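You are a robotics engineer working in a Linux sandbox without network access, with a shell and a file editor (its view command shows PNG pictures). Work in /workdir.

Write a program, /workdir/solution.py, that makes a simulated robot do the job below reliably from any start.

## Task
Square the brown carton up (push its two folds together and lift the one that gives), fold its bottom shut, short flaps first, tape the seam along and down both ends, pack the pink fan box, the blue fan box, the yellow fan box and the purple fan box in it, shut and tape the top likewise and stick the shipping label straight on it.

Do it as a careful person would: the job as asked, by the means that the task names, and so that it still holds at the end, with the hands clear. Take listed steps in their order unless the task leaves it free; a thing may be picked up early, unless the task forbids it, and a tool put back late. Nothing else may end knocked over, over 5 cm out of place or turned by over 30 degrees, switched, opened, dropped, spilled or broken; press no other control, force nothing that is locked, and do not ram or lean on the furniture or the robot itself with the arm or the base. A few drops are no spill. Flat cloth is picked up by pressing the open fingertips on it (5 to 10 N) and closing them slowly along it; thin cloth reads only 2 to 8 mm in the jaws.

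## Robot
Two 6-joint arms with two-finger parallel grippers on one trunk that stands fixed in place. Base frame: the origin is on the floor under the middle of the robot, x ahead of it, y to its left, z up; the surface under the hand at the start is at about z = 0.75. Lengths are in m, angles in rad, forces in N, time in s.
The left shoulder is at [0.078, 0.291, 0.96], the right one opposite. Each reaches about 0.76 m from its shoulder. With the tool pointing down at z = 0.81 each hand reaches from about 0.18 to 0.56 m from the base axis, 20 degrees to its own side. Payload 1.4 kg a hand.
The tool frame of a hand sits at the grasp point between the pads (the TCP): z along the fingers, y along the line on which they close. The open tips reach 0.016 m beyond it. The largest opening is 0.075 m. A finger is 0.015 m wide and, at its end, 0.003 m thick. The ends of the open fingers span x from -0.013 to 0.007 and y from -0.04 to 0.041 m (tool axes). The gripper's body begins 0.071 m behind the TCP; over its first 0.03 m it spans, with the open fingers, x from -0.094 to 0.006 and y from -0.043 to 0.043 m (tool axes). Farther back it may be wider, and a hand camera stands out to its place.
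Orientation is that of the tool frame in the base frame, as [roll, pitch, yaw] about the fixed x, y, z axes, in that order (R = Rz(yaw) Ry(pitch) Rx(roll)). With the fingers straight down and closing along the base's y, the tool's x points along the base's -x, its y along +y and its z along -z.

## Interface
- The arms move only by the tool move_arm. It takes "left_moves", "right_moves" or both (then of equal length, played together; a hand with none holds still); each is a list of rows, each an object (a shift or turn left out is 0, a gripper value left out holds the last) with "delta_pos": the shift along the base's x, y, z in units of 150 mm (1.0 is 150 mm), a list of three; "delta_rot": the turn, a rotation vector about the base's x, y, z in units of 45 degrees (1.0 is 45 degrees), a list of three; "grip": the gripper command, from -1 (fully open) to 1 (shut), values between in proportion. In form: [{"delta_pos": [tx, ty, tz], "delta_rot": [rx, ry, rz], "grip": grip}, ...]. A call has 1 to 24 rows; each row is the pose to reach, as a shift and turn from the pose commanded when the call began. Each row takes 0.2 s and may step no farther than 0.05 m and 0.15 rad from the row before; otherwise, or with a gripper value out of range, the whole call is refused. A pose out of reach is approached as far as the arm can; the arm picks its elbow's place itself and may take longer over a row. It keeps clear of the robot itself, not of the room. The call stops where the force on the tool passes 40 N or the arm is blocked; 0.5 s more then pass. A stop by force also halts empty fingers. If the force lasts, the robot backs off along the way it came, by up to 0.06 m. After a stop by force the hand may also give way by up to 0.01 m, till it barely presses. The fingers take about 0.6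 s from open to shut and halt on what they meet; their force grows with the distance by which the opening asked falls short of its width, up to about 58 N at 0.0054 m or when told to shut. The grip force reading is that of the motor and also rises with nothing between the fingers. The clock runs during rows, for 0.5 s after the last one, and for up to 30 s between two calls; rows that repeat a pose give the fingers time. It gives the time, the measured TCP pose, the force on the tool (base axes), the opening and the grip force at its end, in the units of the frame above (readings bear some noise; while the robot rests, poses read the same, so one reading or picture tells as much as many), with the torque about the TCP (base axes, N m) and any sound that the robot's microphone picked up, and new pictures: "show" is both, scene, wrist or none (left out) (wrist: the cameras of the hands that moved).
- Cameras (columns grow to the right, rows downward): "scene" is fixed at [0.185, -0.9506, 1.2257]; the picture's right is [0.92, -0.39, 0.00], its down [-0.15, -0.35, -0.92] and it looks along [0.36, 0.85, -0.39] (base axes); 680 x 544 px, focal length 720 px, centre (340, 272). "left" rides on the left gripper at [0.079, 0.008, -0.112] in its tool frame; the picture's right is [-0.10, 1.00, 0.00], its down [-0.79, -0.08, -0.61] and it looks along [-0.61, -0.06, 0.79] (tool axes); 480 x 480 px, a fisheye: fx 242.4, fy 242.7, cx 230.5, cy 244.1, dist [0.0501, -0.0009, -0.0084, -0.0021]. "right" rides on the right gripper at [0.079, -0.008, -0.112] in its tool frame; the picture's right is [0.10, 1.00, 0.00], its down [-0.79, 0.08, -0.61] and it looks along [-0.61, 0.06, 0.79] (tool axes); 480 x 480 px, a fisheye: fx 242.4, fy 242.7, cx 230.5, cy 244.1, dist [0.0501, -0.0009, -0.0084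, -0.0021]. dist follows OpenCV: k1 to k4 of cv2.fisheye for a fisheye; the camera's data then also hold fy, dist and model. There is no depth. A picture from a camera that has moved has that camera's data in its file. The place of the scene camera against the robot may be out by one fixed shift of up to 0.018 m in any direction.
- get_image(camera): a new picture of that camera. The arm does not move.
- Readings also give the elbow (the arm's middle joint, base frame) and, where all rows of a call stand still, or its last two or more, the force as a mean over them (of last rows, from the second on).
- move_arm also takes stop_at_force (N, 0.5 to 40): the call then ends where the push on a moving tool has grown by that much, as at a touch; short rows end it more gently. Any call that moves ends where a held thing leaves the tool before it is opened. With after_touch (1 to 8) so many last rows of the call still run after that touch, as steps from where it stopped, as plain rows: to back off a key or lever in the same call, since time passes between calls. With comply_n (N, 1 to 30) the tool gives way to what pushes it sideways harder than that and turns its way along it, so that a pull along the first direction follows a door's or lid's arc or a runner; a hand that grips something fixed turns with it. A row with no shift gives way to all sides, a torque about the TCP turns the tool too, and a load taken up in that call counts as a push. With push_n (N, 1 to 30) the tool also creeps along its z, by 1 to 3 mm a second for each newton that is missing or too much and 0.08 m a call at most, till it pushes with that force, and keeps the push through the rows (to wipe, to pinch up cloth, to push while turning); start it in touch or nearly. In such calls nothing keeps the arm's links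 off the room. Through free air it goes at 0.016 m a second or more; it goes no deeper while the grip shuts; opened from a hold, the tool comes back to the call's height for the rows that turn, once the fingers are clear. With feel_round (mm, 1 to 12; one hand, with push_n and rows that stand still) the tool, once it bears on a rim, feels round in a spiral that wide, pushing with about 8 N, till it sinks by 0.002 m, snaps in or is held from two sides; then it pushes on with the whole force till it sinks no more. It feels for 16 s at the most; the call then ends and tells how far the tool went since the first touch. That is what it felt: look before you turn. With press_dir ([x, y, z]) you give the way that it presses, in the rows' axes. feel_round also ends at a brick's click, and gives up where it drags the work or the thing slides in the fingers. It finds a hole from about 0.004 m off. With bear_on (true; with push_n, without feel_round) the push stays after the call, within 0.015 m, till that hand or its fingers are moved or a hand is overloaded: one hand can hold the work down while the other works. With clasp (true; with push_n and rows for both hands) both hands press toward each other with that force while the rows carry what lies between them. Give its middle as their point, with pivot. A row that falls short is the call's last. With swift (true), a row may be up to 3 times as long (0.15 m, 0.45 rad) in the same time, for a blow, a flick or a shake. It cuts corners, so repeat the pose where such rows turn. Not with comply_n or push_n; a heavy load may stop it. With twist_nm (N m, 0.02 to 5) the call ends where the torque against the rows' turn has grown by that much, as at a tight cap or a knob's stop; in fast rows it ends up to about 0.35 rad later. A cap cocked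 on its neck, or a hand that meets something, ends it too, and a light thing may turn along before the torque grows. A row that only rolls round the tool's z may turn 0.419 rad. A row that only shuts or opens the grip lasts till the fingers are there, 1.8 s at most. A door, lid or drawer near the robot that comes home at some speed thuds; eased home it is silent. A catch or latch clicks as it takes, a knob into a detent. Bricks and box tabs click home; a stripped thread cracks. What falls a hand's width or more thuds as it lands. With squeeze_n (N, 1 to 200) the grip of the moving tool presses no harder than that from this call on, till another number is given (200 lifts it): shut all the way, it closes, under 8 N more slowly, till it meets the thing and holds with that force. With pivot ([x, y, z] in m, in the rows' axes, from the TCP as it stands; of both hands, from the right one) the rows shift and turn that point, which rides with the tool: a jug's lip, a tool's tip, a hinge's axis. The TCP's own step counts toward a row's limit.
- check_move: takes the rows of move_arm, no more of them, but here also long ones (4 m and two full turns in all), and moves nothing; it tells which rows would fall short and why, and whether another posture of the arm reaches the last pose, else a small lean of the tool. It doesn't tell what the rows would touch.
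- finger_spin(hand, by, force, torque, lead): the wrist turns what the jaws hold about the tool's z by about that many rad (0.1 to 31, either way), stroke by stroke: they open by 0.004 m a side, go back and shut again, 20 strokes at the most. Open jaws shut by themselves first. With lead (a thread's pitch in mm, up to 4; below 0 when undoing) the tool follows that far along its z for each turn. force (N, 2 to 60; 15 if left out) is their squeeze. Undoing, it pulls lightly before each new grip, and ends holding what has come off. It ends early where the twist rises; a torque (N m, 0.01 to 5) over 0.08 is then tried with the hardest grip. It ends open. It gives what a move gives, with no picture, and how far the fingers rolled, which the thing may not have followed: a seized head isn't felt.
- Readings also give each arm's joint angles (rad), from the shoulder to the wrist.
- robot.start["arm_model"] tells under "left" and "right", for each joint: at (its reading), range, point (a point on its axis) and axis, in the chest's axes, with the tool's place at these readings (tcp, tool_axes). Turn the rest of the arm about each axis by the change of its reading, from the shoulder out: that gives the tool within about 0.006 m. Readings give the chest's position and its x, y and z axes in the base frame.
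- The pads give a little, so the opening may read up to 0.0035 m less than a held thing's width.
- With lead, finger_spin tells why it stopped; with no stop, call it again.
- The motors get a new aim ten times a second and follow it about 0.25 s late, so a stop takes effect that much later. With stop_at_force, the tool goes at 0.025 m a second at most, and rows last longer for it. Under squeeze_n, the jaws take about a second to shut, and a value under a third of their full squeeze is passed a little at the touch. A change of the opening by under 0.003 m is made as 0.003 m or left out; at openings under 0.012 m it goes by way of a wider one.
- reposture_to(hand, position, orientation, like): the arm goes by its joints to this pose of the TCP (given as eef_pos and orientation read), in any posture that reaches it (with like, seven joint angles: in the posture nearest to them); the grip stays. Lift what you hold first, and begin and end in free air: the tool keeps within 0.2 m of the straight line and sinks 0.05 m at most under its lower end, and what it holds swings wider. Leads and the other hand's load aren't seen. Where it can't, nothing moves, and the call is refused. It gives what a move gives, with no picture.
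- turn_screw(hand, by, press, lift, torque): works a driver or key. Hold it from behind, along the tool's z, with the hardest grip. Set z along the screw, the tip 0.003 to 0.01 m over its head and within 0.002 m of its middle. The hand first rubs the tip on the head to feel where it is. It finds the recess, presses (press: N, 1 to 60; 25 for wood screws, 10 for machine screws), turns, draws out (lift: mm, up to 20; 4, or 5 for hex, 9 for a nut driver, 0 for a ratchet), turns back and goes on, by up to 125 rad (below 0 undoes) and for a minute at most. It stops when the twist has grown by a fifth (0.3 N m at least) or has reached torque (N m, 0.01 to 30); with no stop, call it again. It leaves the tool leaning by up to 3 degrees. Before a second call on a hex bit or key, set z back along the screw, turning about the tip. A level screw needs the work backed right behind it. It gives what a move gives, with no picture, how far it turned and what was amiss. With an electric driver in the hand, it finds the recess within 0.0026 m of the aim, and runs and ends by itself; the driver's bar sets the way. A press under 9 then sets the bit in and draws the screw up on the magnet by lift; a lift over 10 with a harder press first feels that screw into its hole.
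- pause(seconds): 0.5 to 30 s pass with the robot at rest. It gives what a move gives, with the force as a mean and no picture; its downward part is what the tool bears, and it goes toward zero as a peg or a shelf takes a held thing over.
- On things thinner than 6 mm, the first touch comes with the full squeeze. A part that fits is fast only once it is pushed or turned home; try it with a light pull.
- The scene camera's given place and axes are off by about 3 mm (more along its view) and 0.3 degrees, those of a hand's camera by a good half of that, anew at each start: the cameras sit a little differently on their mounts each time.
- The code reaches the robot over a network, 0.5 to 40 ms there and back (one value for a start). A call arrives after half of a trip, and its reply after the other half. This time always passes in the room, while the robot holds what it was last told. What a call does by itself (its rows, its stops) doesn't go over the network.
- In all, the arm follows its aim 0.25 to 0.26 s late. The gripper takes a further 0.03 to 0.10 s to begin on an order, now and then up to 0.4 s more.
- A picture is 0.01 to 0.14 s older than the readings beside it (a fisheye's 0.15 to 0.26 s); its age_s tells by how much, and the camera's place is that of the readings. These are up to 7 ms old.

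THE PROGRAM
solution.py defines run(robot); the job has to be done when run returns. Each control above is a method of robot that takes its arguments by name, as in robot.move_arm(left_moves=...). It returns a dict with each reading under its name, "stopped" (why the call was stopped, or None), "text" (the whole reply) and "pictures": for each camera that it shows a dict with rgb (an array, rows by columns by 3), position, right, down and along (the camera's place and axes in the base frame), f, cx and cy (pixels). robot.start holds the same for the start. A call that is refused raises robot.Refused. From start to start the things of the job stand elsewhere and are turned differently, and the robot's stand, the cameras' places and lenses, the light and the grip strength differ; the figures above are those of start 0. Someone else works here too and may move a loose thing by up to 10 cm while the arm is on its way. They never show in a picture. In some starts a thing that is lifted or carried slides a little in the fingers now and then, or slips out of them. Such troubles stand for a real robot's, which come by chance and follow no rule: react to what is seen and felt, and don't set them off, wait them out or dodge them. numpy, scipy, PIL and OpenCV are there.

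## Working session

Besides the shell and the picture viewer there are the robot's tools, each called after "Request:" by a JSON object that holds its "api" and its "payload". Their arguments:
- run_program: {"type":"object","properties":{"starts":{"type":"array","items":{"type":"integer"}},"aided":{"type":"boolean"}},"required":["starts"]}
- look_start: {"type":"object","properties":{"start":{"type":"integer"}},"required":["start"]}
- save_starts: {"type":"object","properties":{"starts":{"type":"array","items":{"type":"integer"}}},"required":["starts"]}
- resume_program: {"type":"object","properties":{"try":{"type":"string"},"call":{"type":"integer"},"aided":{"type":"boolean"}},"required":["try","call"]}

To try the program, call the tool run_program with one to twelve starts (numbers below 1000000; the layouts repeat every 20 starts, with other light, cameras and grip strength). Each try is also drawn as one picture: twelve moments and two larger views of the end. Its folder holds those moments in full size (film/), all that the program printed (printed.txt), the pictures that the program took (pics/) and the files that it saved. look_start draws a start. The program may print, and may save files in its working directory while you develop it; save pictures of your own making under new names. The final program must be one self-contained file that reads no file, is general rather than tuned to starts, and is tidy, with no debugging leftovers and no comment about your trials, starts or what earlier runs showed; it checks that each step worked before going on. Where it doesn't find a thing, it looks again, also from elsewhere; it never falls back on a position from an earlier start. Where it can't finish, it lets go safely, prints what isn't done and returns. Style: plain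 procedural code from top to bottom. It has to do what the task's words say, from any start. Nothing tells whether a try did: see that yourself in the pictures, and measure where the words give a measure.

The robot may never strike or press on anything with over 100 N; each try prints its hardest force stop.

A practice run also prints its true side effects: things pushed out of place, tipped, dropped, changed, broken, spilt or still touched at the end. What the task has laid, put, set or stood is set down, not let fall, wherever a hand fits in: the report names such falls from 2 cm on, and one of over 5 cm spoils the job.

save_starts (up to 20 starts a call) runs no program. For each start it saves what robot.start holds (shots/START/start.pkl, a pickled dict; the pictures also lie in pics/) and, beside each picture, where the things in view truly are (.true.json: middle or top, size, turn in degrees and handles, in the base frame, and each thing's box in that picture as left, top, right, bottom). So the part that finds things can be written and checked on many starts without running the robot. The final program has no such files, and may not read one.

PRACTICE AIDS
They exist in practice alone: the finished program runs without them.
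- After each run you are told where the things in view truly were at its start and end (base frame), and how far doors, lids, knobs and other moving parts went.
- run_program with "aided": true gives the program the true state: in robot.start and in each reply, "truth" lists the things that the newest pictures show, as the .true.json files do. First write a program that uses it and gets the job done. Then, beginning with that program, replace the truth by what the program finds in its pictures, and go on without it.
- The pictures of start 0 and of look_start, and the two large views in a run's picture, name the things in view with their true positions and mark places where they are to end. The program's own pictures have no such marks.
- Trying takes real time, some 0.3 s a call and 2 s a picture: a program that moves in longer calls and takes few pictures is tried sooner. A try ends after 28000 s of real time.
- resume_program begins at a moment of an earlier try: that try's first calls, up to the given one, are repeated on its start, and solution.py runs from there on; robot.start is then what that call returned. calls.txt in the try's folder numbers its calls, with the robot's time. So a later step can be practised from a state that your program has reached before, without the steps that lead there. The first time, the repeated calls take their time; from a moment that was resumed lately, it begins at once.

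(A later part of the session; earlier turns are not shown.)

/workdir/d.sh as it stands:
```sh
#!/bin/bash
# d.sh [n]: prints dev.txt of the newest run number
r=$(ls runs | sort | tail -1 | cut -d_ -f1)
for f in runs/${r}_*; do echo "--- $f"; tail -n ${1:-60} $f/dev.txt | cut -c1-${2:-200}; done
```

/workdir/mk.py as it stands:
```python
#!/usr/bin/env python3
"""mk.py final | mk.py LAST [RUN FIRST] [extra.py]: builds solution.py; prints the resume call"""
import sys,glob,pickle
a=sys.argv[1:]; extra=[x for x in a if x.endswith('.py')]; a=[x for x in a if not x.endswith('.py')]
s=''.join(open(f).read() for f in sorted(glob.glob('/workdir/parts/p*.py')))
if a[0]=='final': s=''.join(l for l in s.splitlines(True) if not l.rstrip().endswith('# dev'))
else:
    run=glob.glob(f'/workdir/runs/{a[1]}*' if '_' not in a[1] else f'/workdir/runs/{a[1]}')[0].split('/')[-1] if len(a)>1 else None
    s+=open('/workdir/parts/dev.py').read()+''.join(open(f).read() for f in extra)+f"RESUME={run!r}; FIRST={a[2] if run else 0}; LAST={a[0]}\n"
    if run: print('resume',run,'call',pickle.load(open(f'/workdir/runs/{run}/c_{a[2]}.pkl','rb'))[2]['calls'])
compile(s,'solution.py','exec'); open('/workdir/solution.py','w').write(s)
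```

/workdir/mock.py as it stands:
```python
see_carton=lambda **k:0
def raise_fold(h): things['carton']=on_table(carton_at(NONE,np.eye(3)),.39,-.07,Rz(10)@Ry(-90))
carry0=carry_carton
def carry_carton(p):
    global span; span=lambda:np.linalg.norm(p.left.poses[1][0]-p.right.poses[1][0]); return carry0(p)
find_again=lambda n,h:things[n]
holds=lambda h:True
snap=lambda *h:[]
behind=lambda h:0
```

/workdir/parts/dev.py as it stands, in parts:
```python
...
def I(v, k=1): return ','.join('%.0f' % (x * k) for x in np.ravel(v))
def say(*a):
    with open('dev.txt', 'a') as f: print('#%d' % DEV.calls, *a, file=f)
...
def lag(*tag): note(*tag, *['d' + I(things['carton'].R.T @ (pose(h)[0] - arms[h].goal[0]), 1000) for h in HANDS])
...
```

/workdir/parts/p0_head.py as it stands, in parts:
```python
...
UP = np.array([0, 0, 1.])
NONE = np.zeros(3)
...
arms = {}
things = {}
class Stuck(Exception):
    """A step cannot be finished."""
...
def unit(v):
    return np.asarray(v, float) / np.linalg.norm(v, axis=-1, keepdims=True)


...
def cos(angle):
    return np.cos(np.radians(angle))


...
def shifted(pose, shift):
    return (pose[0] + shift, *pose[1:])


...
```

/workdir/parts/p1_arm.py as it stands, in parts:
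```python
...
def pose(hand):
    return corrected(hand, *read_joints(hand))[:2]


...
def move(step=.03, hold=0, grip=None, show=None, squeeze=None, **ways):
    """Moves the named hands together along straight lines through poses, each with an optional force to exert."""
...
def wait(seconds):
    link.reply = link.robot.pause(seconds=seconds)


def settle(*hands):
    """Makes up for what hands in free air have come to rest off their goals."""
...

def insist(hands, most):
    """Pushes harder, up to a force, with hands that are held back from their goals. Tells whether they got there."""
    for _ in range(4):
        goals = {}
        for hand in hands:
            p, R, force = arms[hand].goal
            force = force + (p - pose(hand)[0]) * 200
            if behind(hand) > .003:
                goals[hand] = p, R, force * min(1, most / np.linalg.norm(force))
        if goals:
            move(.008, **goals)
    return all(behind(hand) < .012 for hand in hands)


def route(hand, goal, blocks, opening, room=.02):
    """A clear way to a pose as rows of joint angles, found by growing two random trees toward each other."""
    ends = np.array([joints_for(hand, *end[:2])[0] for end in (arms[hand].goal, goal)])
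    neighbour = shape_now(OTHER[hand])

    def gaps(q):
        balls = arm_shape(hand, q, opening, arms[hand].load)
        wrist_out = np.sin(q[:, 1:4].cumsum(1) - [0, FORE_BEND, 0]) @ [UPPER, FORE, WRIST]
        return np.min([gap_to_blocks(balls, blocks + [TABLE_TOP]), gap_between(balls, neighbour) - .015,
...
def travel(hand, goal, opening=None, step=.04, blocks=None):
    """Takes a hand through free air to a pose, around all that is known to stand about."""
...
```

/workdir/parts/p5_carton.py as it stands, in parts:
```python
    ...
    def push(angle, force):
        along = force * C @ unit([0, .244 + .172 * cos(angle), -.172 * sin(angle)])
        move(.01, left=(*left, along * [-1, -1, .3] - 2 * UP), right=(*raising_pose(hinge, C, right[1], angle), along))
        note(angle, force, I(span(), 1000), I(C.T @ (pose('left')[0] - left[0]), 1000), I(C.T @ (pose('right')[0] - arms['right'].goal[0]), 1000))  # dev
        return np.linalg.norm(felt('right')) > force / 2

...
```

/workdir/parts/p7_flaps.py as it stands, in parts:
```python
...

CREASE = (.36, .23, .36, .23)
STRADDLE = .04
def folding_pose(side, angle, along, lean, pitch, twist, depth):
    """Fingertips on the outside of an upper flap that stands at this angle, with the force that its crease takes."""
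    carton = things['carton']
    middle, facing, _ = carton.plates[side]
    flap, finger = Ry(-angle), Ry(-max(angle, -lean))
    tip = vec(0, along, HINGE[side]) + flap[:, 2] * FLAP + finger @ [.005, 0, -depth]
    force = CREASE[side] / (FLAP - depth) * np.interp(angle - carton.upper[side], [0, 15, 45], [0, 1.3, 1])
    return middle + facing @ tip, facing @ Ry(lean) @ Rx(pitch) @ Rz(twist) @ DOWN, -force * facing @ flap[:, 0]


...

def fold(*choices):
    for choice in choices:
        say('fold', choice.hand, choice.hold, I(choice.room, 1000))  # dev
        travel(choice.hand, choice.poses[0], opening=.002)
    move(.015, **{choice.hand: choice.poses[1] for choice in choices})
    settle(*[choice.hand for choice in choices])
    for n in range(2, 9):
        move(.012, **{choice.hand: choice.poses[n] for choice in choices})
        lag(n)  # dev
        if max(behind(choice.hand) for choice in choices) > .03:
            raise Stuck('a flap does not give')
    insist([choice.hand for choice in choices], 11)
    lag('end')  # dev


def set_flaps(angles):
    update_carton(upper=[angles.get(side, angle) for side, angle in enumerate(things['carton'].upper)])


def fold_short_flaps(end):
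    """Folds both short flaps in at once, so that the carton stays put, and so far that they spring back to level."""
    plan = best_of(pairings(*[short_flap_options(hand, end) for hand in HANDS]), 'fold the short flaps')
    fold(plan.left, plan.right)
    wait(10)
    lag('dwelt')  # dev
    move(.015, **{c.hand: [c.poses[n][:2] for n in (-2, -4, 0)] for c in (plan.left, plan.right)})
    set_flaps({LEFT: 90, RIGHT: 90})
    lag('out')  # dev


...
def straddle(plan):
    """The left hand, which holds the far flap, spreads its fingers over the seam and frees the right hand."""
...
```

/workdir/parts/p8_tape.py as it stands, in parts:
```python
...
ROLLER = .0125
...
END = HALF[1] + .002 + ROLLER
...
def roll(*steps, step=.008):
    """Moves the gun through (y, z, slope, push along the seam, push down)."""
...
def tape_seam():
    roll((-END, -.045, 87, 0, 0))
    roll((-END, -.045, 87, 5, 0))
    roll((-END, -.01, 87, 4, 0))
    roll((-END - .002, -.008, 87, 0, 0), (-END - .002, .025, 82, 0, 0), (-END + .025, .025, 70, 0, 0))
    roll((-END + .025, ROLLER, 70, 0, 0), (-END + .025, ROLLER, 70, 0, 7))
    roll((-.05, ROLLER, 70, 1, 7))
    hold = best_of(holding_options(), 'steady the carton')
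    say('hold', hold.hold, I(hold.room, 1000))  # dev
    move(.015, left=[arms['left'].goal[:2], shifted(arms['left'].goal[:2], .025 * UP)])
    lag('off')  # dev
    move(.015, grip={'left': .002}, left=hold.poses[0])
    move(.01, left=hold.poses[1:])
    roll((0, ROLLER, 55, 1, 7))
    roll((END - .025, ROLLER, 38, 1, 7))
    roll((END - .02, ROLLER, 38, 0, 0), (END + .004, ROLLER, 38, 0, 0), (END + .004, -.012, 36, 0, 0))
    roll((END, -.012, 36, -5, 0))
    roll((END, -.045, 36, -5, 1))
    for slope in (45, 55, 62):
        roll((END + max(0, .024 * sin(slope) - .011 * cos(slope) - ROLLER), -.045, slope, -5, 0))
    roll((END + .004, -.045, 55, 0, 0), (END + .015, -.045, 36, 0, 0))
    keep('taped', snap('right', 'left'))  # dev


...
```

Request:
{"api": "resume_program", "payload": {"try": "046_start7", "call": 130, "aided": true}}

```text
start 7: the program ran to its end; ended at 289 s after 11 calls; force stops 0; side effects: ec carton back bottom is still touched; ec carton front bottom is still touched; picture: runs/047_start7/film.png
truly, at the start (base frame, m): brown carton middle [0.376, -0.057, 0.752], turned -81.0 degrees; pink fan box middle [0.393, 0.149, 0.77], turned 171.0 degrees; brown carton inside top [0.332, -0.064, 0.838], turned -81.0 degrees; blue fan box middle [0.352, 0.269, 0.77], turned 172.0 degrees; yellow fan box middle [0.578, 0.168, 0.77], turned -1.0 degrees; purple fan box middle [0.614, -0.007, 0.77], turned -91.0 degrees; shipping label middle [0.702, -0.299, 0.825], turned -86.0 degrees; brown carton front bottom flap middle [0.283, -0.071, 0.752], turned to 0.0 degrees (shut 90.0, open 0.0); brown carton left bottom flap middle [0.281, -0.036, 0.759], turned to 0.0 degrees (shut 90.0, open 0.0); brown carton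 left wall middle [0.37, -0.022, 0.759], turned to 2.0 degrees (shut 90.0, open 0.0); brown carton back bottom flap middle [0.309, -0.239, 0.762], turned to 0.0 degrees (shut 90.0, open 0.0); brown carton back wall middle [0.402, -0.225, 0.762], turned to 178.0 degrees (shut 90.0, open 0.0); brown carton left top flap middle [0.459, -0.009, 0.759], turned to 0.0 degrees (shut 90.0, open 0.0); brown carton front top flap middle [0.468, -0.043, 0.752], turned to 0.0 degrees (shut 90.0, open 0.0); brown carton right bottom flap middle [0.318, -0.273, 0.755], turned to -0.0 degrees (shut 90.0, open 0.0); brown carton right wall middle [0.407, -0.26, 0.755], turned to 2.0 degrees (shut 90.0, open 0.0)
truly, at the end (base frame, m): brown carton middle [0.307, -0.221, 0.885], turned -54.0 degrees; pink fan box middle [0.393, 0.151, 0.77], turned 173.0 degrees; brown carton inside top [0.377, -0.171, 0.93], turned -54.0 degrees; blue fan box middle [0.352, 0.269, 0.77], turned 172.0 degrees; yellow fan box middle [0.578, 0.168, 0.77], turned -1.0 degrees; purple fan box middle [0.614, -0.007, 0.77], turned -91.0 degrees; shipping label middle [0.702, -0.299, 0.825], turned -86.0 degrees; brown carton front bottom flap middle [0.341, -0.196, 0.936], turned to 90.4 degrees (shut 90.0, open 0.0); brown carton back bottom flap middle [0.43, -0.141, 0.971], turned to 37.1 degrees (shut 90.0, open 0.0); brown carton left bottom flap middle [0.332, -0.11, 0.93], turned to 93.7 degrees (shut 90.0, open 0.0); brown carton back wall middle [0.451, -0.125, 0.886], turned to 92.3 degrees (shut 90.0, open 0.0); brown carton right bottom flap middle [0.426, -0.237, 0.93], turned to 93.0 degrees (shut 90.0, open 0.0); brown carton left wall middle [0.308, -0.074, 0.886], turned to 87.7 degrees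 (shut 90.0, open 0.0); brown carton right wall middle [0.45, -0.272, 0.886], turned to 87.7 degrees (shut 90.0, open 0.0); brown carton front top flap middle [0.313, -0.217, 0.792], turned to 10.1 degrees (shut 90.0, open 0.0); brown carton back top flap middle [0.455, -0.123, 0.793], turned to -4.8 degrees (shut 90.0, open 0.0)
truly, parts that move: brown carton front bottom flap turns from 90 (shut) to 0 (open) degrees: 0 at the start, 0 to 90.4 on the way, 90.4 at the end; brown carton left bottom flap turns from 90 (shut) to 0 (open) degrees: 0 at the start, 0 to 154.7 on the way, 93.7 at the end; brown carton left wall turns from 90 (shut) to 0 (open) degrees: 2 at the start, 2 to 92 on the way, 87.7 at the end; brown carton back bottom flap turns from 90 (shut) to 0 (open) degrees: 0 at the start, -4.2 to 55.9 on the way, 37.1 at the end; brown carton back wall turns from 90 (shut) to 0 (open) degrees: 178 at the start, 88 to 178 on the way, 92.3 at the end; brown carton left top flap turns from 90 (shut) to 0 (open) degrees: 0 at the start, 0 to 1.2 on the way, 1.2 at the end; brown carton front top flap turns from 90 (shut) to 0 (open) degrees: 0 at the start, -0.2 to 10.1 on the way, 10.1 at the end; brown carton right bottom flap turns from 90 (shut) to 0 (open) degrees: -0 at the start, -0 to 153 on the way, 93 at the end
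```

```bash
cd /workdir && ./d.sh 70
```

```text
--- runs/047_start7
#130 == 5 fold_long_flaps t=273
#130 fold left (0.035, (25, 12), (-55, -40), -90) 80
#131 fold right (-0.030000000000000002, (42, 42), (-30, -30), 150) 29
#135 2 d1,-1,-5 d-2,1,-1 C 401,-160,886 y31/0 up180  lb94 lw90 rb93 F 1,0,0 -2,-0,-0
#136 3 d-3,2,-6 d-2,-3,-4 C 400,-161,886 y35/0 up180  bb15 fb18 lb94 lw88 rb93 F 3,5,1 -6,-3,-1
#137 4 d9,1,-1 d-4,-2,-5 C 399,-162,886 y35/0 up180  bb19 fb32 lb94 lw88 rb93 F 5,4,4 -5,-3,1
#138 5 d15,0,4 d-6,-1,-5 C 399,-162,886 y35/0 up180  bb29 fb46 lb94 lw88 rb93 F 3,5,4 -5,-3,4
#139 6 d13,-3,9 d-8,0,-6 C 399,-162,886 y35/0 up180  bb45 fb61 lb94 lw88 rb93 F 4,1,6 -5,-3,4
#140 7 d23,-5,10 d-9,0,-4 C 399,-162,886 y35/0 up180  bb56 fb76 lb94 lw88 rb93 F 3,3,6 -2,-2,5
#141 8 d35,-7,12 d-4,-0,-0 C 384,-173,886 y36/0 up180  bb37 bt-5 fb90 ft10 lb94 lw88 rb93 F 1,4,7 -2,0,6
#141 FAIL Stuck a flap does not give fold_long_flaps:1442 fold:1393
```

```bash
cd /workdir && grep -n "insist" parts/*.py; python3 - <<'E'
p='parts/p1_arm.py'; s=open(p).read()
a=s.index('def insist'); b=s.index('def route')
s=s[:a]+'''def insist(most, **ways):
    """Moves hands in step through poses with forces. Held back, they push harder, up to a force. Tells whether they got on."""
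    extra = dict.fromkeys(ways, NONE)
    for goals in zip(*ways.values()):
        goals = dict(zip(ways, goals))
        for _ in range(5):
            forces = {hand: goals[hand][2] + extra[hand] for hand in ways}
            forces = {hand: force * most / max(np.linalg.norm(force), most) for hand, force in forces.items()}
            move(.012, **{hand: (*goals[hand][:2], forces[hand]) for hand in ways})
            extra = {hand: forces[hand] - goals[hand][2] + (goals[hand][0] - pose(hand)[0]) * 130 for hand in ways}
            if all(behind(hand) < .006 for hand in ways):
                break
        lag('in', _, *[I(things['carton'].R.T @ e) for e in extra.values()])  # dev
        if any(behind(hand) > .02 for hand in ways):
            return False
    return True


'''+s[b:]
open(p,'w').write(s)
p='parts/p7_flaps.py'; s=open(p).read()
a=s.index('    for n in range(2, 9):'); b=s.index('def set_flaps')
s=s[:a]+'''    if not insist(11, **{choice.hand: choice.poses[3:] for choice in choices}):
        raise Stuck('a flap does not give')


'''+s[b:]
open(p,'w').write(s)
E
./mk.py 9 046_start7 5 && python3 dry.py "$(cat mock.py)" | grep "FAIL\|END"
```

```text
parts/p1_arm.py:281:def insist(hands, most):
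parts/p7_flaps.py:49:    insist([choice.hand for choice in choices], 11)
resume 046_start7 call 130
#211 END t=464
```

Request:
{"api": "resume_program", "payload": {"try": "046_start7", "call": 130, "aided": true}}

```text
start 7: the program ran to its end; ended at 361 s after 52 calls; force stops 0; side effects: ec carton left is still touched; ec gun is still touched; picture: runs/048_start7/film.png
truly, at the start (base frame, m): brown carton middle [0.376, -0.057, 0.752], turned -81.0 degrees; pink fan box middle [0.393, 0.149, 0.77], turned 171.0 degrees; brown carton inside top [0.332, -0.064, 0.838], turned -81.0 degrees; blue fan box middle [0.352, 0.269, 0.77], turned 172.0 degrees; yellow fan box middle [0.578, 0.168, 0.77], turned -1.0 degrees; purple fan box middle [0.614, -0.007, 0.77], turned -91.0 degrees; shipping label middle [0.702, -0.299, 0.825], turned -86.0 degrees; brown carton front bottom flap middle [0.283, -0.071, 0.752], turned to 0.0 degrees (shut 90.0, open 0.0); brown carton left bottom flap middle [0.281, -0.036, 0.759], turned to 0.0 degrees (shut 90.0, open 0.0); brown carton left wall middle [0.37, -0.022, 0.759], turned to 2.0 degrees (shut 90.0, open 0.0); brown carton back bottom flap middle [0.309, -0.239, 0.762], turned to 0.0 degrees (shut 90.0, open 0.0); brown carton back wall middle [0.402, -0.225, 0.762], turned to 178.0 degrees (shut 90.0, open 0.0); brown carton left top flap middle [0.459, -0.009, 0.759], turned to 0.0 degrees (shut 90.0, open 0.0); brown carton front top flap middle [0.468, -0.043, 0.752], turned to 0.0 degrees (shut 90.0, open 0.0); brown carton right bottom flap middle [0.318, -0.273, 0.755], turned to -0.0 degrees (shut 90.0, open 0.0); brown carton right wall middle [0.407, -0.26, 0.755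], turned to 2.0 degrees (shut 90.0, open 0.0)
truly, at the end (base frame, m): brown carton middle [0.274, -0.217, 0.958], turned 7.0 degrees; pink fan box middle [0.393, 0.151, 0.77], turned 173.0 degrees; brown carton inside top [0.258, -0.122, 0.973], turned 7.0 degrees; blue fan box middle [0.352, 0.269, 0.77], turned 172.0 degrees; yellow fan box middle [0.578, 0.168, 0.77], turned -1.0 degrees; purple fan box middle [0.614, -0.007, 0.77], turned -91.0 degrees; shipping label middle [0.702, -0.299, 0.825], turned -86.0 degrees; red tape gun middle [0.333, -0.002, 1.113], turned -45.0 degrees; brown carton right wall middle [0.39, -0.119, 0.959], turned to 87.7 degrees (shut 90.0, open 0.0); brown carton right top flap middle [0.412, -0.144, 0.875], turned to -0.0 degrees (shut 90.0, open 0.0); brown carton back wall middle [0.271, -0.051, 0.907], turned to 92.3 degrees (shut 90.0, open 0.0); brown carton right bottom flap middle [0.338, -0.11, 0.99], turned to 92.8 degrees (shut 90.0, open 0.0); brown carton back top flap middle [0.293, -0.077, 0.82], turned to 0.0 degrees (shut 90.0, open 0.0); brown carton back bottom flap middle [0.249, -0.022, 0.994], turned to -3.0 degrees (shut 90.0, open 0.0); brown carton front bottom flap middle [0.251, -0.175, 1.037], turned to 22.9 degrees (shut 90.0, open 0.0); brown carton left bottom flap middle [0.185, -0.132, 0.957], turned to 93.5 degrees (shut 90.0, open 0.0)
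truly, parts that move: brown carton front bottom flap turns from 90 (shut) to 0 (open) degrees: 0 at the start, 0 to 47.3 on the way, 22.9 at the end; brown carton left bottom flap turns from 90 (shut) to 0 (open) degrees: 0 at the start, 0 to 93.8 on the way, 93.5 at the end; brown carton left wall turns from 90 (shut) to 0 (open) degrees: 2 at the start, 2 to 92.1 on the way, 92.1 at the end; brown carton back bottom flap turns from 90 (shut) to 0 (open) degrees: 0 at the start, -3 to 13.4 on the way, -3 at the end; brown carton back wall turns from 90 (shut) to 0 (open) degrees: 178 at the start, 87.9 to 178 on the way, 92.3 at the end; brown carton left top flap turns from 90 (shut) to 0 (open) degrees: 0 at the start, 0 to 1.2 on the way, 1.1 at the end; brown carton front top flap turns from 90 (shut) to 0 (open) degrees: 0 at the start, -0.2 to 2 on the way, 2 at the end; brown carton right bottom flap turns from 90 (shut) to 0 (open) degrees: -0 at the start, -0 to 93 on the way, 92.8 at the end
```

```bash
cd /workdir && ./d.sh 80
```

```text
--- runs/048_start7
#130 == 5 fold_long_flaps t=273
#130 fold left (0.035, (25, 12), (-55, -40), -90) 80
#131 fold right (-0.030000000000000002, (42, 42), (-30, -30), 150) 29
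#140 in 3 0,-1,3 0,1,2 d0,-2,3 d1,-0,-2 C 402,-158,895 y32/1 up176  bb13 fb23 lb94 lw88 rb93 F 4,5,-2 -5,-3,-0
#142 in 1 -2,-0,3 1,0,3 d-5,-0,-2 d-3,2,-2 C 380,-173,888 y35/0 up179  bb12 fb47 lb94 lw88 rb93 F 8,1,1 -6,-3,0
#145 in 2 4,-0,4 -3,1,2 d2,-2,0 d5,1,-1 C 340,-209,886 y44/0 up180  fb22 lb94 lw88 rb93 F 0,-0,1 2,-1,1
#148 in 2 3,-0,5 -2,0,4 d-1,-3,-2 d1,1,-4 C 340,-209,886 y44/0 up180  fb22 lb94 lw88 rb93 F 1,-1,-0 -0,0,-0
#150 in 1 1,0,5 -1,0,5 d-1,-2,1 d-0,-2,-3 C 340,-209,886 y44/0 up180  fb22 lb94 lw88 rb93 F 1,0,-0 2,-0,0
#152 in 1 -0,0,5 -0,-1,6 d1,-2,1 d-3,3,-1 C 341,-208,886 y44/0 up180  fb24 lb94 lw88 rb93 F 1,-1,2 -1,-1,1
#153 spread d11,25,-40 d-3,3,-1 C 335,-211,886 y45/0 up180  fb27 lb94 lw88 rb93 F 1,1,1 -1,-0,0
#154 straddle d17,70,-83 d-4,3,-0 C 328,-223,886 y51/0 up180  fb32 lb94 lw88 rb93 F 2,2,2 -2,-1,2
#155 alone d-1,78,-92 d-0,3,-5 C 319,-233,886 y55/0 up180  fb24 lb94 lw88 rb93 F 1,1,1 -1,0,-1
#155 == 6 take_gun t=303
#159 again gun 1 0.81 -2,3,1
#164 pick gun -1,0,-1 -0,0,0 31
#165 jaws 22 -1,0,-1
#171 == 7 tape_seam t=331
#172 -136,-45,87,0,0 at 1,-138,-44 h-0,-1,1 d-2,78,-93 d0,-0,1 C 319,-233,886 y55/0 up180  fb24 lb94 lw88 rb93 F 1,1,0 1,-1,-3
#173 -136,-45,87,5,0 at 1,-110,-45 h-1,-1,2 d-1,81,-93 d2,16,-2 C 311,-225,887 y57/-0 up180  fb24 lb94 lw92 rb93 F -1,2,1 2,-2,-5
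#174 -136,-10,87,4,0 at 2,-109,-11 h-0,-1,2 d-2,81,-93 d4,18,-3 C 311,-225,887 y57/-0 up180  fb24 lb94 lw92 rb93 F 0,2,0 1,-1,-5
#175 -112,25,70,0,0 at 3,-110,28 h-0,-2,2 d-2,81,-93 d2,1,3 C 311,-225,886 y57/0 up180  fb24 lb94 lw92 rb93 F 0,2,1 2,-0,-3
#176 -112,12,70,0,7 at -17,-120,-9 h-1,-1,2 d0,81,-94 d-3,-9,-24 C 311,-225,886 y57/0 up180 old fb23 lb94 lw92 rb93 F 0,3,0 3,-2,-3
#177 -50,12,70,1,7 at -19,-88,-5 h4,-1,10 d2,91,-94 d-2,-24,-23 C 308,-224,886 y57/0 up179 old fb23 lb94 lw92 rb93 F -1,5,3 8,-4,-4
#177 hold ('85', -130, 64, 0) 16
#178 off d14,7,-14 d-0,-12,-19 C 311,-201,888 y68/-1 up179 old bb7 fb23 lb94 lw92 rb93 F 1,2,-1 5,-1,-1
#181 0,12,55,1,7 at 2,2,2 h4,-1,10 d1,22,-48 d5,2,-11 C 305,-153,891 y-268/-3 up177 old fb23 lb94 lw92 rb93 F -0,0,0 6,-1,-2
#182 112,12,38,1,7 at 23,87,51 h5,-2,10 d1,27,-51 d18,-20,35 C 299,-138,922 y-259/-20 up160 old fb23 lb94 lw92 rb93 F -1,3,-0 17,-3,6
#182 FAIL Stuck the gun is off its way tape_seam:1552 roll:1519
```

```bash
cd /workdir && python3 - <<'E'
p='parts/p1_arm.py'; s=open(p).read()
a=s.index('def insist'); b=s.index('def route')
s=s[:a]+s[b:]
open(p,'w').write(s)
p='parts/p7_flaps.py'; s=open(p).read()
a=s.index('def fold(*choices)'); b=s.index('def set_flaps')
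s=s[:a]+'''def reach_flaps(*choices):
    for choice in choices:
        say('fold', choice.hand, choice.hold, I(choice.room, 1000))  # dev
        travel(choice.hand, choice.poses[0], opening=.002)
    move(.015, **{choice.hand: choice.poses[1] for choice in choices})
    settle(*[choice.hand for choice in choices])


def fold(*choices, **backing):
    """Takes flaps round, pushing harder where one lags. A backing hand takes up the level part of the push."""
    effort = {choice.hand: 1 for choice in choices}
    move(.012, **{choice.hand: choice.poses[2] for choice in choices}, **backing)
    for n in range(3, 9):
        for _ in range(4):
            goals = {c.hand: (*c.poses[n][:2], c.poses[n][2] * effort[c.hand]) for c in choices}
            level = sum(force for _, _, force in goals.values()) * [1, 1, 0]
            move(.012, **goals, **{hand: (p, R, force - level) for hand, (p, R, force) in backing.items()})
            short = {hand: (p - pose(hand)[0]) @ unit(force) for hand, (p, _, force) in goals.items()}
            effort = {hand: np.clip(effort[hand] + 20 * short[hand], .8, 2) for hand in goals}
            if max(short.values()) < (.007 if n < 8 else .003):
                break
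        lag(n, _, I(list(effort.values()), 100))  # dev
        if max(behind(hand) for hand in goals) > .025:
            raise Stuck('a flap does not give')


'''+s[b:]
s=s.replace("-force * facing @ flap[:, 0]","-force * facing @ (flap[:, 0] + max(cos(angle), 0) / 5 * UP)")
s=s.replace("""    fold(plan.left, plan.right)
    wait(10)""","""    reach_flaps(plan.left, plan.right)
    fold(plan.left, plan.right)
    wait(10)""")
s=s.replace("""    fold(plan.left, plan.right)
    straddle(plan)""","""    reach_flaps(plan.left, plan.right)
    move(.015, right=shifted(plan.right.poses[1], -.028 * UP))
    fold(plan.left, right=shifted(plan.right.poses[2], -.028 * UP))
    move(.015, left=(*plan.left.poses[-1][:2], -16 * UP), right=plan.right.poses[1])
    fold(plan.right, left=arms['left'].goal)
    straddle(plan)""")
s=s.replace("CREASE = (.36, .23, .36, .23)","CREASE = (.38, .23, .38, .23)")
open(p,'w').write(s)
E
./mk.py 9 046_start7 5 && python3 dry.py "$(cat mock.py)" | grep "FAIL\|END"
```

```text
resume 046_start7 call 130
#221 END t=475
```

Request:
{"api": "resume_program", "payload": {"try": "046_start7", "call": 130, "aided": true}}

```text
start 7: the program ran to its end; ended at 368 s after 53 calls; force stops 0; side effects: ec carton back bottom is still touched; ec gun is still touched; picture: runs/049_start7/film.png
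truly, at the start (base frame, m): brown carton middle [0.376, -0.057, 0.752], turned -81.0 degrees; pink fan box middle [0.393, 0.149, 0.77], turned 171.0 degrees; brown carton inside top [0.332, -0.064, 0.838], turned -81.0 degrees; blue fan box middle [0.352, 0.269, 0.77], turned 172.0 degrees; yellow fan box middle [0.578, 0.168, 0.77], turned -1.0 degrees; purple fan box middle [0.614, -0.007, 0.77], turned -91.0 degrees; shipping label middle [0.702, -0.299, 0.825], turned -86.0 degrees; brown carton front bottom flap middle [0.283, -0.071, 0.752], turned to 0.0 degrees (shut 90.0, open 0.0); brown carton left bottom flap middle [0.281, -0.036, 0.759], turned to 0.0 degrees (shut 90.0, open 0.0); brown carton left wall middle [0.37, -0.022, 0.759], turned to 2.0 degrees (shut 90.0, open 0.0); brown carton back bottom flap middle [0.309, -0.239, 0.762], turned to 0.0 degrees (shut 90.0, open 0.0); brown carton back wall middle [0.402, -0.225, 0.762], turned to 178.0 degrees (shut 90.0, open 0.0); brown carton left top flap middle [0.459, -0.009, 0.759], turned to 0.0 degrees (shut 90.0, open 0.0); brown carton front top flap middle [0.468, -0.043, 0.752], turned to 0.0 degrees (shut 90.0, open 0.0); brown carton right bottom flap middle [0.318, -0.273, 0.755], turned to -0.0 degrees (shut 90.0, open 0.0); brown carton right wall middle [0.407, -0.26, 0.755], turned to 2.0 degrees (shut 90.0, open 0.0)
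truly, at the end (base frame, m): brown carton middle [0.33, -0.217, 0.886], turned -52.0 degrees; pink fan box middle [0.393, 0.151, 0.77], turned 173.0 degrees; brown carton inside top [0.399, -0.164, 0.931], turned -52.0 degrees; blue fan box middle [0.352, 0.269, 0.77], turned 172.0 degrees; yellow fan box middle [0.578, 0.168, 0.77], turned -1.0 degrees; purple fan box middle [0.614, -0.007, 0.77], turned -91.0 degrees; shipping label middle [0.702, -0.299, 0.825], turned -86.0 degrees; red tape gun middle [0.29, -0.006, 1.048], turned -66.0 degrees; brown carton left bottom flap middle [0.351, -0.105, 0.93], turned to 93.7 degrees (shut 90.0, open 0.0); brown carton back bottom flap middle [0.437, -0.142, 0.937], turned to 90.3 degrees (shut 90.0, open 0.0); brown carton left wall middle [0.326, -0.07, 0.886], turned to 87.7 degrees (shut 90.0, open 0.0); brown carton back wall middle [0.472, -0.116, 0.886], turned to 92.3 degrees (shut 90.0, open 0.0); brown carton front bottom flap middle [0.365, -0.19, 0.937], turned to 90.3 degrees (shut 90.0, open 0.0); brown carton left top flap middle [0.327, -0.071, 0.796], turned to 1.1 degrees (shut 90.0, open 0.0); brown carton back top flap middle [0.472, -0.116, 0.793], turned to -0.2 degrees (shut 90.0, open 0.0); brown carton right bottom flap middle [0.451, -0.228, 0.931], turned to 92.9 degrees (shut 90.0, open 0.0)
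truly, parts that move: brown carton front bottom flap turns from 90 (shut) to 0 (open) degrees: 0 at the start, 0 to 90.4 on the way, 90.3 at the end; brown carton left bottom flap turns from 90 (shut) to 0 (open) degrees: 0 at the start, 0 to 93.8 on the way, 93.7 at the end; brown carton left wall turns from 90 (shut) to 0 (open) degrees: 2 at the start, 2 to 90.3 on the way, 87.7 at the end; brown carton back bottom flap turns from 90 (shut) to 0 (open) degrees: 0 at the start, -1.5 to 90.3 on the way, 90.3 at the end; brown carton back wall turns from 90 (shut) to 0 (open) degrees: 178 at the start, 89.7 to 178 on the way, 92.3 at the end; brown carton left top flap turns from 90 (shut) to 0 (open) degrees: 0 at the start, 0 to 1.2 on the way, 1.1 at the end; brown carton front top flap turns from 90 (shut) to 0 (open) degrees: 0 at the start, -1.8 to 1.2 on the way, -1.6 at the end; brown carton right bottom flap turns from 90 (shut) to 0 (open) degrees: -0 at the start, -0 to 93 on the way, 92.9 at the end
```

```bash
cd /workdir && ./d.sh 90
```

```text
--- runs/049_start7
#130 == 5 fold_long_flaps t=273
#130 fold left (0.035, (25, 12), (-55, -40), -90) 80
#131 fold right (-0.030000000000000002, (42, 42), (-30, -30), 150) 29
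#137 3 0 90 d-2,3,-7 d3,-1,0 C 401,-159,886 y36/0 up180  bb17 fb10 lb94 lw88 rb93 F 5,4,2 -6,-4,-1
#138 4 0 97 d8,3,-4 d3,-3,1 C 401,-159,886 y36/0 up180  bb24 fb10 lb94 lw88 rb93 F 2,5,4 -2,-4,1
#140 5 1 123 d8,1,-3 d1,-1,0 C 400,-159,886 y36/0 up180  bb40 fb9 lb94 lw88 rb93 F 4,2,4 -5,-2,-2
#141 6 0 110 d5,2,-10 d2,-2,1 C 400,-159,886 y36/0 up180  bb67 fb9 lb94 lw88 rb93 F 4,2,5 -2,-2,0
#142 7 0 104 d8,3,-5 d0,-0,1 C 400,-158,886 y36/0 up180  bb78 fb6 lb94 lw88 rb93 F -1,3,5 -3,-1,0
#143 8 0 106 d11,2,1 d-0,-1,0 C 401,-158,886 y36/0 up180  bb90 fb4 lb94 lw88 rb93 F -0,2,5 2,-2,2
#146 3 0 101 d9,1,5 d-3,2,-5 C 400,-159,886 y36/0 up180  bb90 fb17 lb94 lw88 rb93 F 5,6,18 -8,-2,1
#147 4 0 104 d9,0,5 d-6,3,-5 C 400,-159,886 y36/0 up180  bb90 fb30 lb94 lw88 rb93 F 6,5,17 -7,-2,3
#148 5 0 104 d10,0,6 d-7,2,-5 C 400,-159,886 y36/0 up180  bb90 fb45 lb94 lw88 rb93 F 4,4,18 -4,-3,4
#149 6 0 104 d9,-0,5 d-8,4,-4 C 400,-159,886 y36/0 up180  bb90 fb59 lb94 lw88 rb93 F 2,2,17 -4,0,5
#150 7 0 102 d10,0,5 d-9,3,-3 C 400,-158,886 y36/0 up180  bb90 fb74 lb94 lw88 rb93 F 1,3,17 -2,-2,6
#151 8 0 103 d12,1,4 d-8,3,0 C 401,-158,886 y36/0 up180  bb90 fb90 lb94 lw88 rb93 F -1,3,17 -1,-2,8
#152 spread d18,3,1 d-7,4,0 C 404,-156,886 y36/0 up180  bb90 fb90 lb94 lw88 rb93 F -0,2,7 -2,-1,7
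#153 straddle d18,1,6 d-7,2,-0 C 404,-156,886 y36/0 up180  bb90 fb90 lb94 lw88 rb93 F 1,4,18 -1,-2,6
#154 alone d13,0,6 d0,1,-4 C 401,-158,886 y36/0 up180  bb90 fb90 lb94 lw88 rb93 F -1,2,18 0,-1,-1
#154 == 6 take_gun t=305
#157 again gun 1 0.79 -1,2,1
#160 pick gun 0,-1,0 1,-1,0 31
#161 jaws 22 -0,-1,-0
#169 == 7 tape_seam t=331
#170 -136,-45,87,0,0 at 1,-138,-41 h-2,-1,2 d11,-0,6 d1,-1,4 C 400,-159,886 y36/0 up180  bb90 fb90 lb94 lw88 rb93 F 1,-0,17 3,-0,-4
#171 heard rip
#171 -136,-45,87,5,0 at 2,-135,-41 h-0,-1,1 d12,1,6 d1,2,4 C 400,-159,886 y36/0 up180  bb90 fb90 lb94 lw88 rb93 F -0,2,18 4,-5,-2
#172 heard rip
#172 -136,-10,87,4,0 at 1,-134,-10 h-2,-1,1 d12,1,6 d1,2,-0 C 400,-159,886 y36/0 up180  bb90 fb90 lb94 lw88 rb93 F 0,2,17 2,-3,-5
#173 -112,25,70,0,0 at 1,-111,31 h-2,-0,2 d12,0,6 d1,-0,6 C 400,-159,886 y36/0 up180  bb90 fb90 lb94 lw88 rb93 F -0,1,17 0,-0,-4
#174 heard rip
#174 -112,12,70,0,7 at -5,-108,10 h-1,-3,1 d12,0,5 d-1,0,-3 C 400,-159,886 y36/0 up180  bb90 fb90 lb94 lw88 rb93 F 1,0,16 0,-0,3
#175 heard rip
#175 -50,12,70,1,7 at -2,-43,10 h-1,-2,1 d11,0,6 d1,5,-3 C 400,-159,886 y36/0 up180  bb90 fb90 lb94 lw88 rb93 F 0,1,18 1,-1,2
#175 hold ('85', -130, 64, 0) 16
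#176 off d7,0,-3 d1,5,-2 C 400,-159,886 y36/0 up180  bb90 fb90 lb94 lw88 rb93 F 0,1,-2 1,-0,3
#179 heard rip, rip
#179 0,12,55,1,7 at -1,11,9 h-1,0,1 d3,-2,2 d0,7,-2 C 400,-159,886 y36/0 up180 old bb90 fb90 lb94 lw88 rb93 F 1,0,9 0,-1,2
#180 heard rip, rip, rip
#180 112,12,38,1,7 at 6,130,3 h-1,-0,2 d3,-2,2 d2,10,-1 C 400,-159,886 y36/0 up180 old bb90 fb90 lb94 lw88 rb93 F 1,0,9 0,-0,-4
#181 140,-12,36,0,0 at 2,140,-6 h-2,-1,2 d2,-2,1 d2,-2,7 C 400,-159,886 y36/0 up180 old bb90 fb90 lb94 lw88 rb93 F 0,0,8 1,-0,-4
#182 136,-12,36,-5,0 at -14,103,10 h-3,-0,3 d2,-2,1 d-2,-21,6 C 401,-164,886 y37/0 up180 old bb90 fb90 lb94 lw88 rb93 F 1,-0,7 -1,-1,-6
#183 heard rip
#183 136,-45,36,-5,1 at -30,73,11 h-1,-1,1 d2,-2,1 d-8,-36,16 C 401,-164,886 y37/0 up180 old bb90 fb90 lb94 lw88 rb93 F 0,-0,8 -1,1,3
#183 FAIL Stuck the gun is off its way tape_seam:1558 roll:1522
```

```bash
cd /workdir && python3 - <<'E'
p='parts/p8_tape.py'; s=open(p).read()
s=s.replace("""    roll((0, ROLLER, 55, 1, 7))
    roll((END - .025, ROLLER, 38, 1, 7))
    roll((END - .02, ROLLER, 38, 0, 0), (END + .004, ROLLER, 38, 0, 0), (END + .004, -.012, 36, 0, 0))
    roll((END, -.012, 36, -5, 0))
    roll((END, -.045, 36, -5, 1))
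""","""    roll((0, ROLLER, 55, 0, 7), (END - .025, ROLLER, 38, 0, 7))
    roll((END - .02, ROLLER, 38, 0, 0), (END + .004, ROLLER, 38, 0, 0), (END + .004, -.03, 36, 0, 0))
    roll((END, -.03, 36, -4, 1))
    roll((END, -.045, 36, -5, 2))
""").replace("roll((-.05, ROLLER, 70, 1, 7))","roll((-.05, ROLLER, 70, 0, 7))").replace("-.045, slope, -5, 0))","-.045, slope, -5, 1))")
open(p,'w').write(s)
E
./mk.py 9 049_start7 7 && python3 dry.py "$(cat mock.py)" | grep "FAIL\|END"
```

```text
resume 049_start7 call 169
#237 END t=489
```

Request:
{"api": "resume_program", "payload": {"try": "049_start7", "call": 169, "aided": true}}

```text
start 7: the program ran to its end; ended at 550 s after 98 calls; force stops 0; side effects: none; picture: runs/050_start7/film.png
truly, at the start (base frame, m): brown carton middle [0.376, -0.057, 0.752], turned -81.0 degrees; pink fan box middle [0.393, 0.149, 0.77], turned 171.0 degrees; brown carton inside top [0.332, -0.064, 0.838], turned -81.0 degrees; blue fan box middle [0.352, 0.269, 0.77], turned 172.0 degrees; yellow fan box middle [0.578, 0.168, 0.77], turned -1.0 degrees; purple fan box middle [0.614, -0.007, 0.77], turned -91.0 degrees; shipping label middle [0.702, -0.299, 0.825], turned -86.0 degrees; brown carton front bottom flap middle [0.283, -0.071, 0.752], turned to 0.0 degrees (shut 90.0, open 0.0); brown carton left bottom flap middle [0.281, -0.036, 0.759], turned to 0.0 degrees (shut 90.0, open 0.0); brown carton left wall middle [0.37, -0.022, 0.759], turned to 2.0 degrees (shut 90.0, open 0.0); brown carton back bottom flap middle [0.309, -0.239, 0.762], turned to 0.0 degrees (shut 90.0, open 0.0); brown carton back wall middle [0.402, -0.225, 0.762], turned to 178.0 degrees (shut 90.0, open 0.0); brown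 carton left top flap middle [0.459, -0.009, 0.759], turned to 0.0 degrees (shut 90.0, open 0.0); brown carton front top flap middle [0.468, -0.043, 0.752], turned to 0.0 degrees (shut 90.0, open 0.0); brown carton right bottom flap middle [0.318, -0.273, 0.755], turned to -0.0 degrees (shut 90.0, open 0.0); brown carton right wall middle [0.407, -0.26, 0.755], turned to 2.0 degrees (shut 90.0, open 0.0)
truly, at the end (base frame, m): brown carton middle [0.304, -0.207, 0.873], turned 30.0 degrees; pink fan box middle [0.393, 0.151, 0.77], turned 173.0 degrees; brown carton inside top [0.402, -0.203, 0.877], turned 30.0 degrees; blue fan box middle [0.352, 0.269, 0.77], turned 172.0 degrees; purple fan box middle [0.614, -0.007, 0.77], turned -91.0 degrees; shipping label middle [0.702, -0.299, 0.825], turned -86.0 degrees; brown carton left bottom flap middle [0.398, -0.206, 0.952], turned to 91.4 degrees (shut 90.0, open 0.0); brown carton front bottom flap middle [0.367, -0.23, 0.875], turned to 90.2 degrees (shut 90.0, open 0.0); brown carton back top flap middle [0.408, -0.04, 0.874], turned to 0.5 degrees (shut 90.0, open 0.0); brown carton back bottom flap middle [0.443, -0.186, 0.872], turned to 90.0 degrees (shut 90.0, open 0.0); brown carton left wall middle [0.376, -0.166, 0.995], turned to 87.7 degrees (shut 90.0, open 0.0); brown carton left top flap middle [0.331, -0.088, 0.994], turned to 1.0 degrees (shut 90.0, open 0.0); brown carton right bottom flap middle [0.406, -0.202, 0.795], turned to 90.9 degrees (shut 90.0, open 0.0); brown carton back wall middle [0.455, -0.121, 0.874], turned to 92.3 degrees (shut 90.0, open 0.0); brown carton front top flap middle [0.258, -0.126, 0.873], turned to 0.3 degrees (shut 90.0, open 0.0); brown carton right top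 flap middle [0.339, -0.084, 0.753], turned to 1.2 degrees (shut 90.0, open 0.0)
truly, parts that move: brown carton front bottom flap turns from 90 (shut) to 0 (open) degrees: 0 at the start, 0 to 90.4 on the way, 90.2 at the end; brown carton left bottom flap turns from 90 (shut) to 0 (open) degrees: 0 at the start, 0 to 93.8 on the way, 91.4 at the end; brown carton left wall turns from 90 (shut) to 0 (open) degrees: 2 at the start, 2 to 90.3 on the way, 87.7 at the end; brown carton back bottom flap turns from 90 (shut) to 0 (open) degrees: 0 at the start, -1.5 to 90.3 on the way, 90 at the end; brown carton back wall turns from 90 (shut) to 0 (open) degrees: 178 at the start, 89.7 to 178 on the way, 92.3 at the end; brown carton left top flap turns from 90 (shut) to 0 (open) degrees: 0 at the start, 0 to 1.2 on the way, 1 at the end; brown carton front top flap turns from 90 (shut) to 0 (open) degrees: 0 at the start, -1.8 to 1.2 on the way, 0.3 at the end; brown carton right bottom flap turns from 90 (shut) to 0 (open) degrees: -0 at the start, -0 to 93 on the way, 90.9 at the end
```

```bash
cd /workdir && ./d.sh 90 | sed 's/lb94 lw88 rb93//'
```

```text
--- runs/050_start7
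#169 == 7 tape_seam t=331
#170 -136,-45,87,0,0 at 1,-139,-41 h-2,-2,1 d12,0,6 d1,-2,4 C 400,-159,886 y36/0 up180  bb90 fb90  F 1,0,17 2,-1,-3
#171 heard rip
#171 -136,-45,87,5,0 at 2,-135,-41 h-1,-1,1 d12,1,5 d1,2,4 C 400,-159,886 y36/0 up180  bb90 fb90  F 0,2,16 5,-5,-4
#172 heard rip
#172 -136,-10,87,4,0 at 0,-133,-11 h-2,-1,1 d12,1,5 d1,2,-1 C 400,-159,886 y36/0 up180  bb90 fb90  F -0,1,16 1,-3,-6
#173 -112,25,70,0,0 at 2,-110,30 h-3,-1,2 d12,1,6 d1,-0,5 C 400,-159,886 y36/0 up180  bb90 fb90  F 1,1,16 0,-0,-4
#174 -112,12,70,0,7 at -4,-106,10 h-0,-0,2 d12,1,5 d-0,3,-3 C 400,-159,886 y36/0 up180  bb90 fb90  F 1,1,16 -0,1,3
#175 heard rip
#175 -50,12,70,0,7 at -4,-56,9 h-1,-1,1 d12,0,5 d0,-5,-4 C 400,-159,886 y36/0 up180  bb90 fb90  F 1,1,16 1,-1,1
#175 hold ('85', -130, 64, 0) 16
#176 heard rip
#176 off d4,0,-1 d1,-2,-3 C 400,-159,886 y36/0 up180  bb90 fb90  F -0,0,-1 0,0,3
#179 heard rip, rip, rip
#180 heard rip, rip
#180 112,12,38,0,7 at -3,108,10 h-2,-1,2 d3,-1,1 d1,-3,-3 C 400,-159,886 y36/0 up180 old bb90 fb90  F 0,0,8 -0,-2,0
#181 140,-30,36,0,0 at 3,142,-24 h-2,-1,2 d3,-2,1 d3,-0,7 C 400,-159,886 y36/0 up180 old bb90 fb90  F 0,0,9 0,-0,-4
#182 136,-30,36,-4,1 at 1,137,-29 h-2,-1,2 d0,-2,1 d2,0,1 C 400,-160,886 y36/0 up180 old bb90 fb90  F -0,-2,8 -2,4,-4
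#183 136,-45,36,-5,2 at -4,128,-44 h-2,-1,2 d1,-2,1 d1,-6,-3 C 402,-164,886 y37/0 up180 old bb90 fb90  F -0,-0,7 -1,3,-4
#184 136,-45,45,-5,1 at -10,118,-42 h-2,-1,1 d2,-2,1 d-2,-9,-6 C 404,-169,886 y37/0 up180 old bb90 fb90  F -0,0,8 -2,4,-6
#185 heard snap
#185 137,-45,55,-5,1 at -9,115,-41 h-1,-2,1 d3,-2,1 d-1,-9,-4 C 406,-172,886 y38/0 up180 old bb90 fb90  F 1,-0,7 -2,4,-4
#186 140,-45,62,-5,1 at -8,118,-40 h-1,-1,2 d1,-2,1 d-1,-8,-1 C 406,-172,886 y38/0 up180 old bb90 fb90  F -0,-0,7 -3,4,-3
#187 152,-45,36,0,0 at 1,150,-41 h-2,-1,1 d1,-2,1 d1,-1,4 C 406,-172,886 y38/0 up180 old bb90 fb90  F -0,-0,8 -0,-1,-3
#188 == 8 lay_gun_down t=377
#190 free d1,-1,-5 d1,1,1 C 420,-177,886 y41/0 up180  bb90 fb90  F -1,-1,-0 0,0,-5
#198 down gun 2,-2,3 1,0,-3
#201 == 9 flip t=409
#205 seen 420,-178,887 y40 s91 90,90,90,90 0.93 C 420,-177,886 y41/0 up180  bb90 fb90  F -0,-0,-0 0,-0,-1
#205 turn 70 0
#205 clasp 32 ((270, -45, 0), '0,0,0') ((0, -55, -90), '0,0,0') 0.075
#210 [1] 0.5 0 -2,-1,-7 -3,-1,-1 C 418,-180,887 y41/0 up180  bb90 fb90  F 2,-0,-0 -2,-0,1
#211 [1] 5.0 2 0,-0,-6 -2,-1,-2 C 419,-180,887 y40/0 up180  bb90 fb90  F 6,3,-2 -4,-4,2
#212 [2] 5.0 2 -0,0,-10 -2,-0,-5 C 419,-180,949 y40/1 up179  bb90 fb90  F 4,4,-2 -5,-2,-1
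#213 [3, 4, 5, 6] 5.0 3 -1,1,-1 -0,-2,-4 C 401,-163,938 y69/12 up167  bb90 fb90  F 1,5,-2 -2,-4,-2
#214 [7] 5.0 1 1,-3,21 0,-3,7 C 402,-164,886 y70/0 up180  bb90 fb90  F 3,6,3 -2,-5,1
#219 seen 420,-170,874 y71 s90 90,90,90,90 0.66 C 402,-164,886 y70/0 up180  bb90 fb90  F 0,-0,-0 0,0,1
#219 turn 45 0
#219 clasp 29 ((-60, -55, 45), '0,35,0') ((315, 32, 0), '0,35,0') 0.002
#225 [1] 0.5 1 -3,2,4 0,-0,1 C 403,-165,886 y70/0 up180  bb90 fb90  F 0,1,-0 -2,-1,0
#226 [1] 5.0 1 -1,2,4 1,0,2 C 404,-165,887 y69/0 up180  bb90 fb90  F 1,6,-0 -1,-7,0
#227 [2] 5.0 2 -1,3,-5 -6,3,-8 C 400,-163,928 y68/2 up178  bb90 fb90  F 2,4,-0 -3,-5,-2
#228 [3, 4, 5, 6] 5.0 1 -1,3,-6 0,0,-0 C 403,-165,934 y-39/84 up90  bb90 fb90 lb93 lw88 rb92 F 2,5,-1 -4,-4,1
#229 [7] 5.0 0 9,2,16 2,8,22 C 411,-164,874 y-229/88 up90  bb90 fb90 lb92 lw88 rb91 F 3,4,1 -4,-6,3
#234 seen 399,-151,803 y39 s90 0,0,0,0 0.69 C 410,-164,874 y-229/88 up90 old bb90 fb90 lb92 lw88 rb91 F 1,-0,-0 0,-0,-0
#234 turn 34.0 0
#234 clasp 26 ((165, 32, 0), '35,0,20') ((60, -55, -45), '35,0,20') 0.075
#239 [1] 0.5 -11 1,-5,4 -5,5,-1 C 410,-164,874 y-229/88 up90 old bb90 fb90 lb92 lw88 rb91 F -1,1,0 -2,2,0
#240 [1] 5.0 -52 12,-22,26 -21,20,4 C 410,-164,874 y-229/88 up90 old bb90 fb90 lb92 lw88 rb91 F 0,-1,-1 -3,2,0
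#245 seen 367,-152,803 y37 s120 0,0,0,0 0.56 C 379,-151,874 y-238/88 up90 old bb90 fb90 lb92 lw88 rb91 F -0,-0,0 -0,-0,0
#245 turn 34.0 0
#245 clasp 30 ((240, 43, 0), '35,0,0') ((30, -55, -90), '35,0,0') 0.075
#251 [1] 0.5 -6 2,-1,2 -4,2,-3 C 380,-155,874 y79/88 up92 old bb90 fb90 lb92 lw88 rb91 F -2,1,1 2,0,-0
#252 [1] 5.0 -44 20,-6,5 -20,19,7 C 381,-156,874 y72/87 up92 old bb90 fb90 lb91 lw88 rb91 F -1,-0,-1 2,-1,0
#257 seen 378,-147,803 y34 s90 0,0,0,0 0.72 C 383,-161,874 y-238/88 up90 old bb90 fb90 lb91 lw88 rb91 F -2,-0,-0 1,-0,0
#257 turn 34.0 0
#257 clasp 30 ((240, 43, 0), '35,0,0') ((30, -55, -90), '35,0,0') 0.075
#261 [1] 0.5 -4 1,0,0 -3,2,-4 C 383,-161,874 y-238/88 up90 old bb90 fb90 lb91 lw88 rb91 F -1,1,1 1,-1,-0
#262 [1] 5.0 -44 17,-7,4 -22,21,4 C 384,-163,874 y-259/88 up91 old bb90 fb90 lb91 lw88 rb91 F 0,-0,1 -0,1,1
#267 seen 378,-118,803 y40 s97 0,0,0,0 0.70 C 385,-164,874 y-243/88 up90 old bb90 fb90 lb91 lw88 rb91 F -0,-0,-1 1,0,-0
#267 END t=550
```

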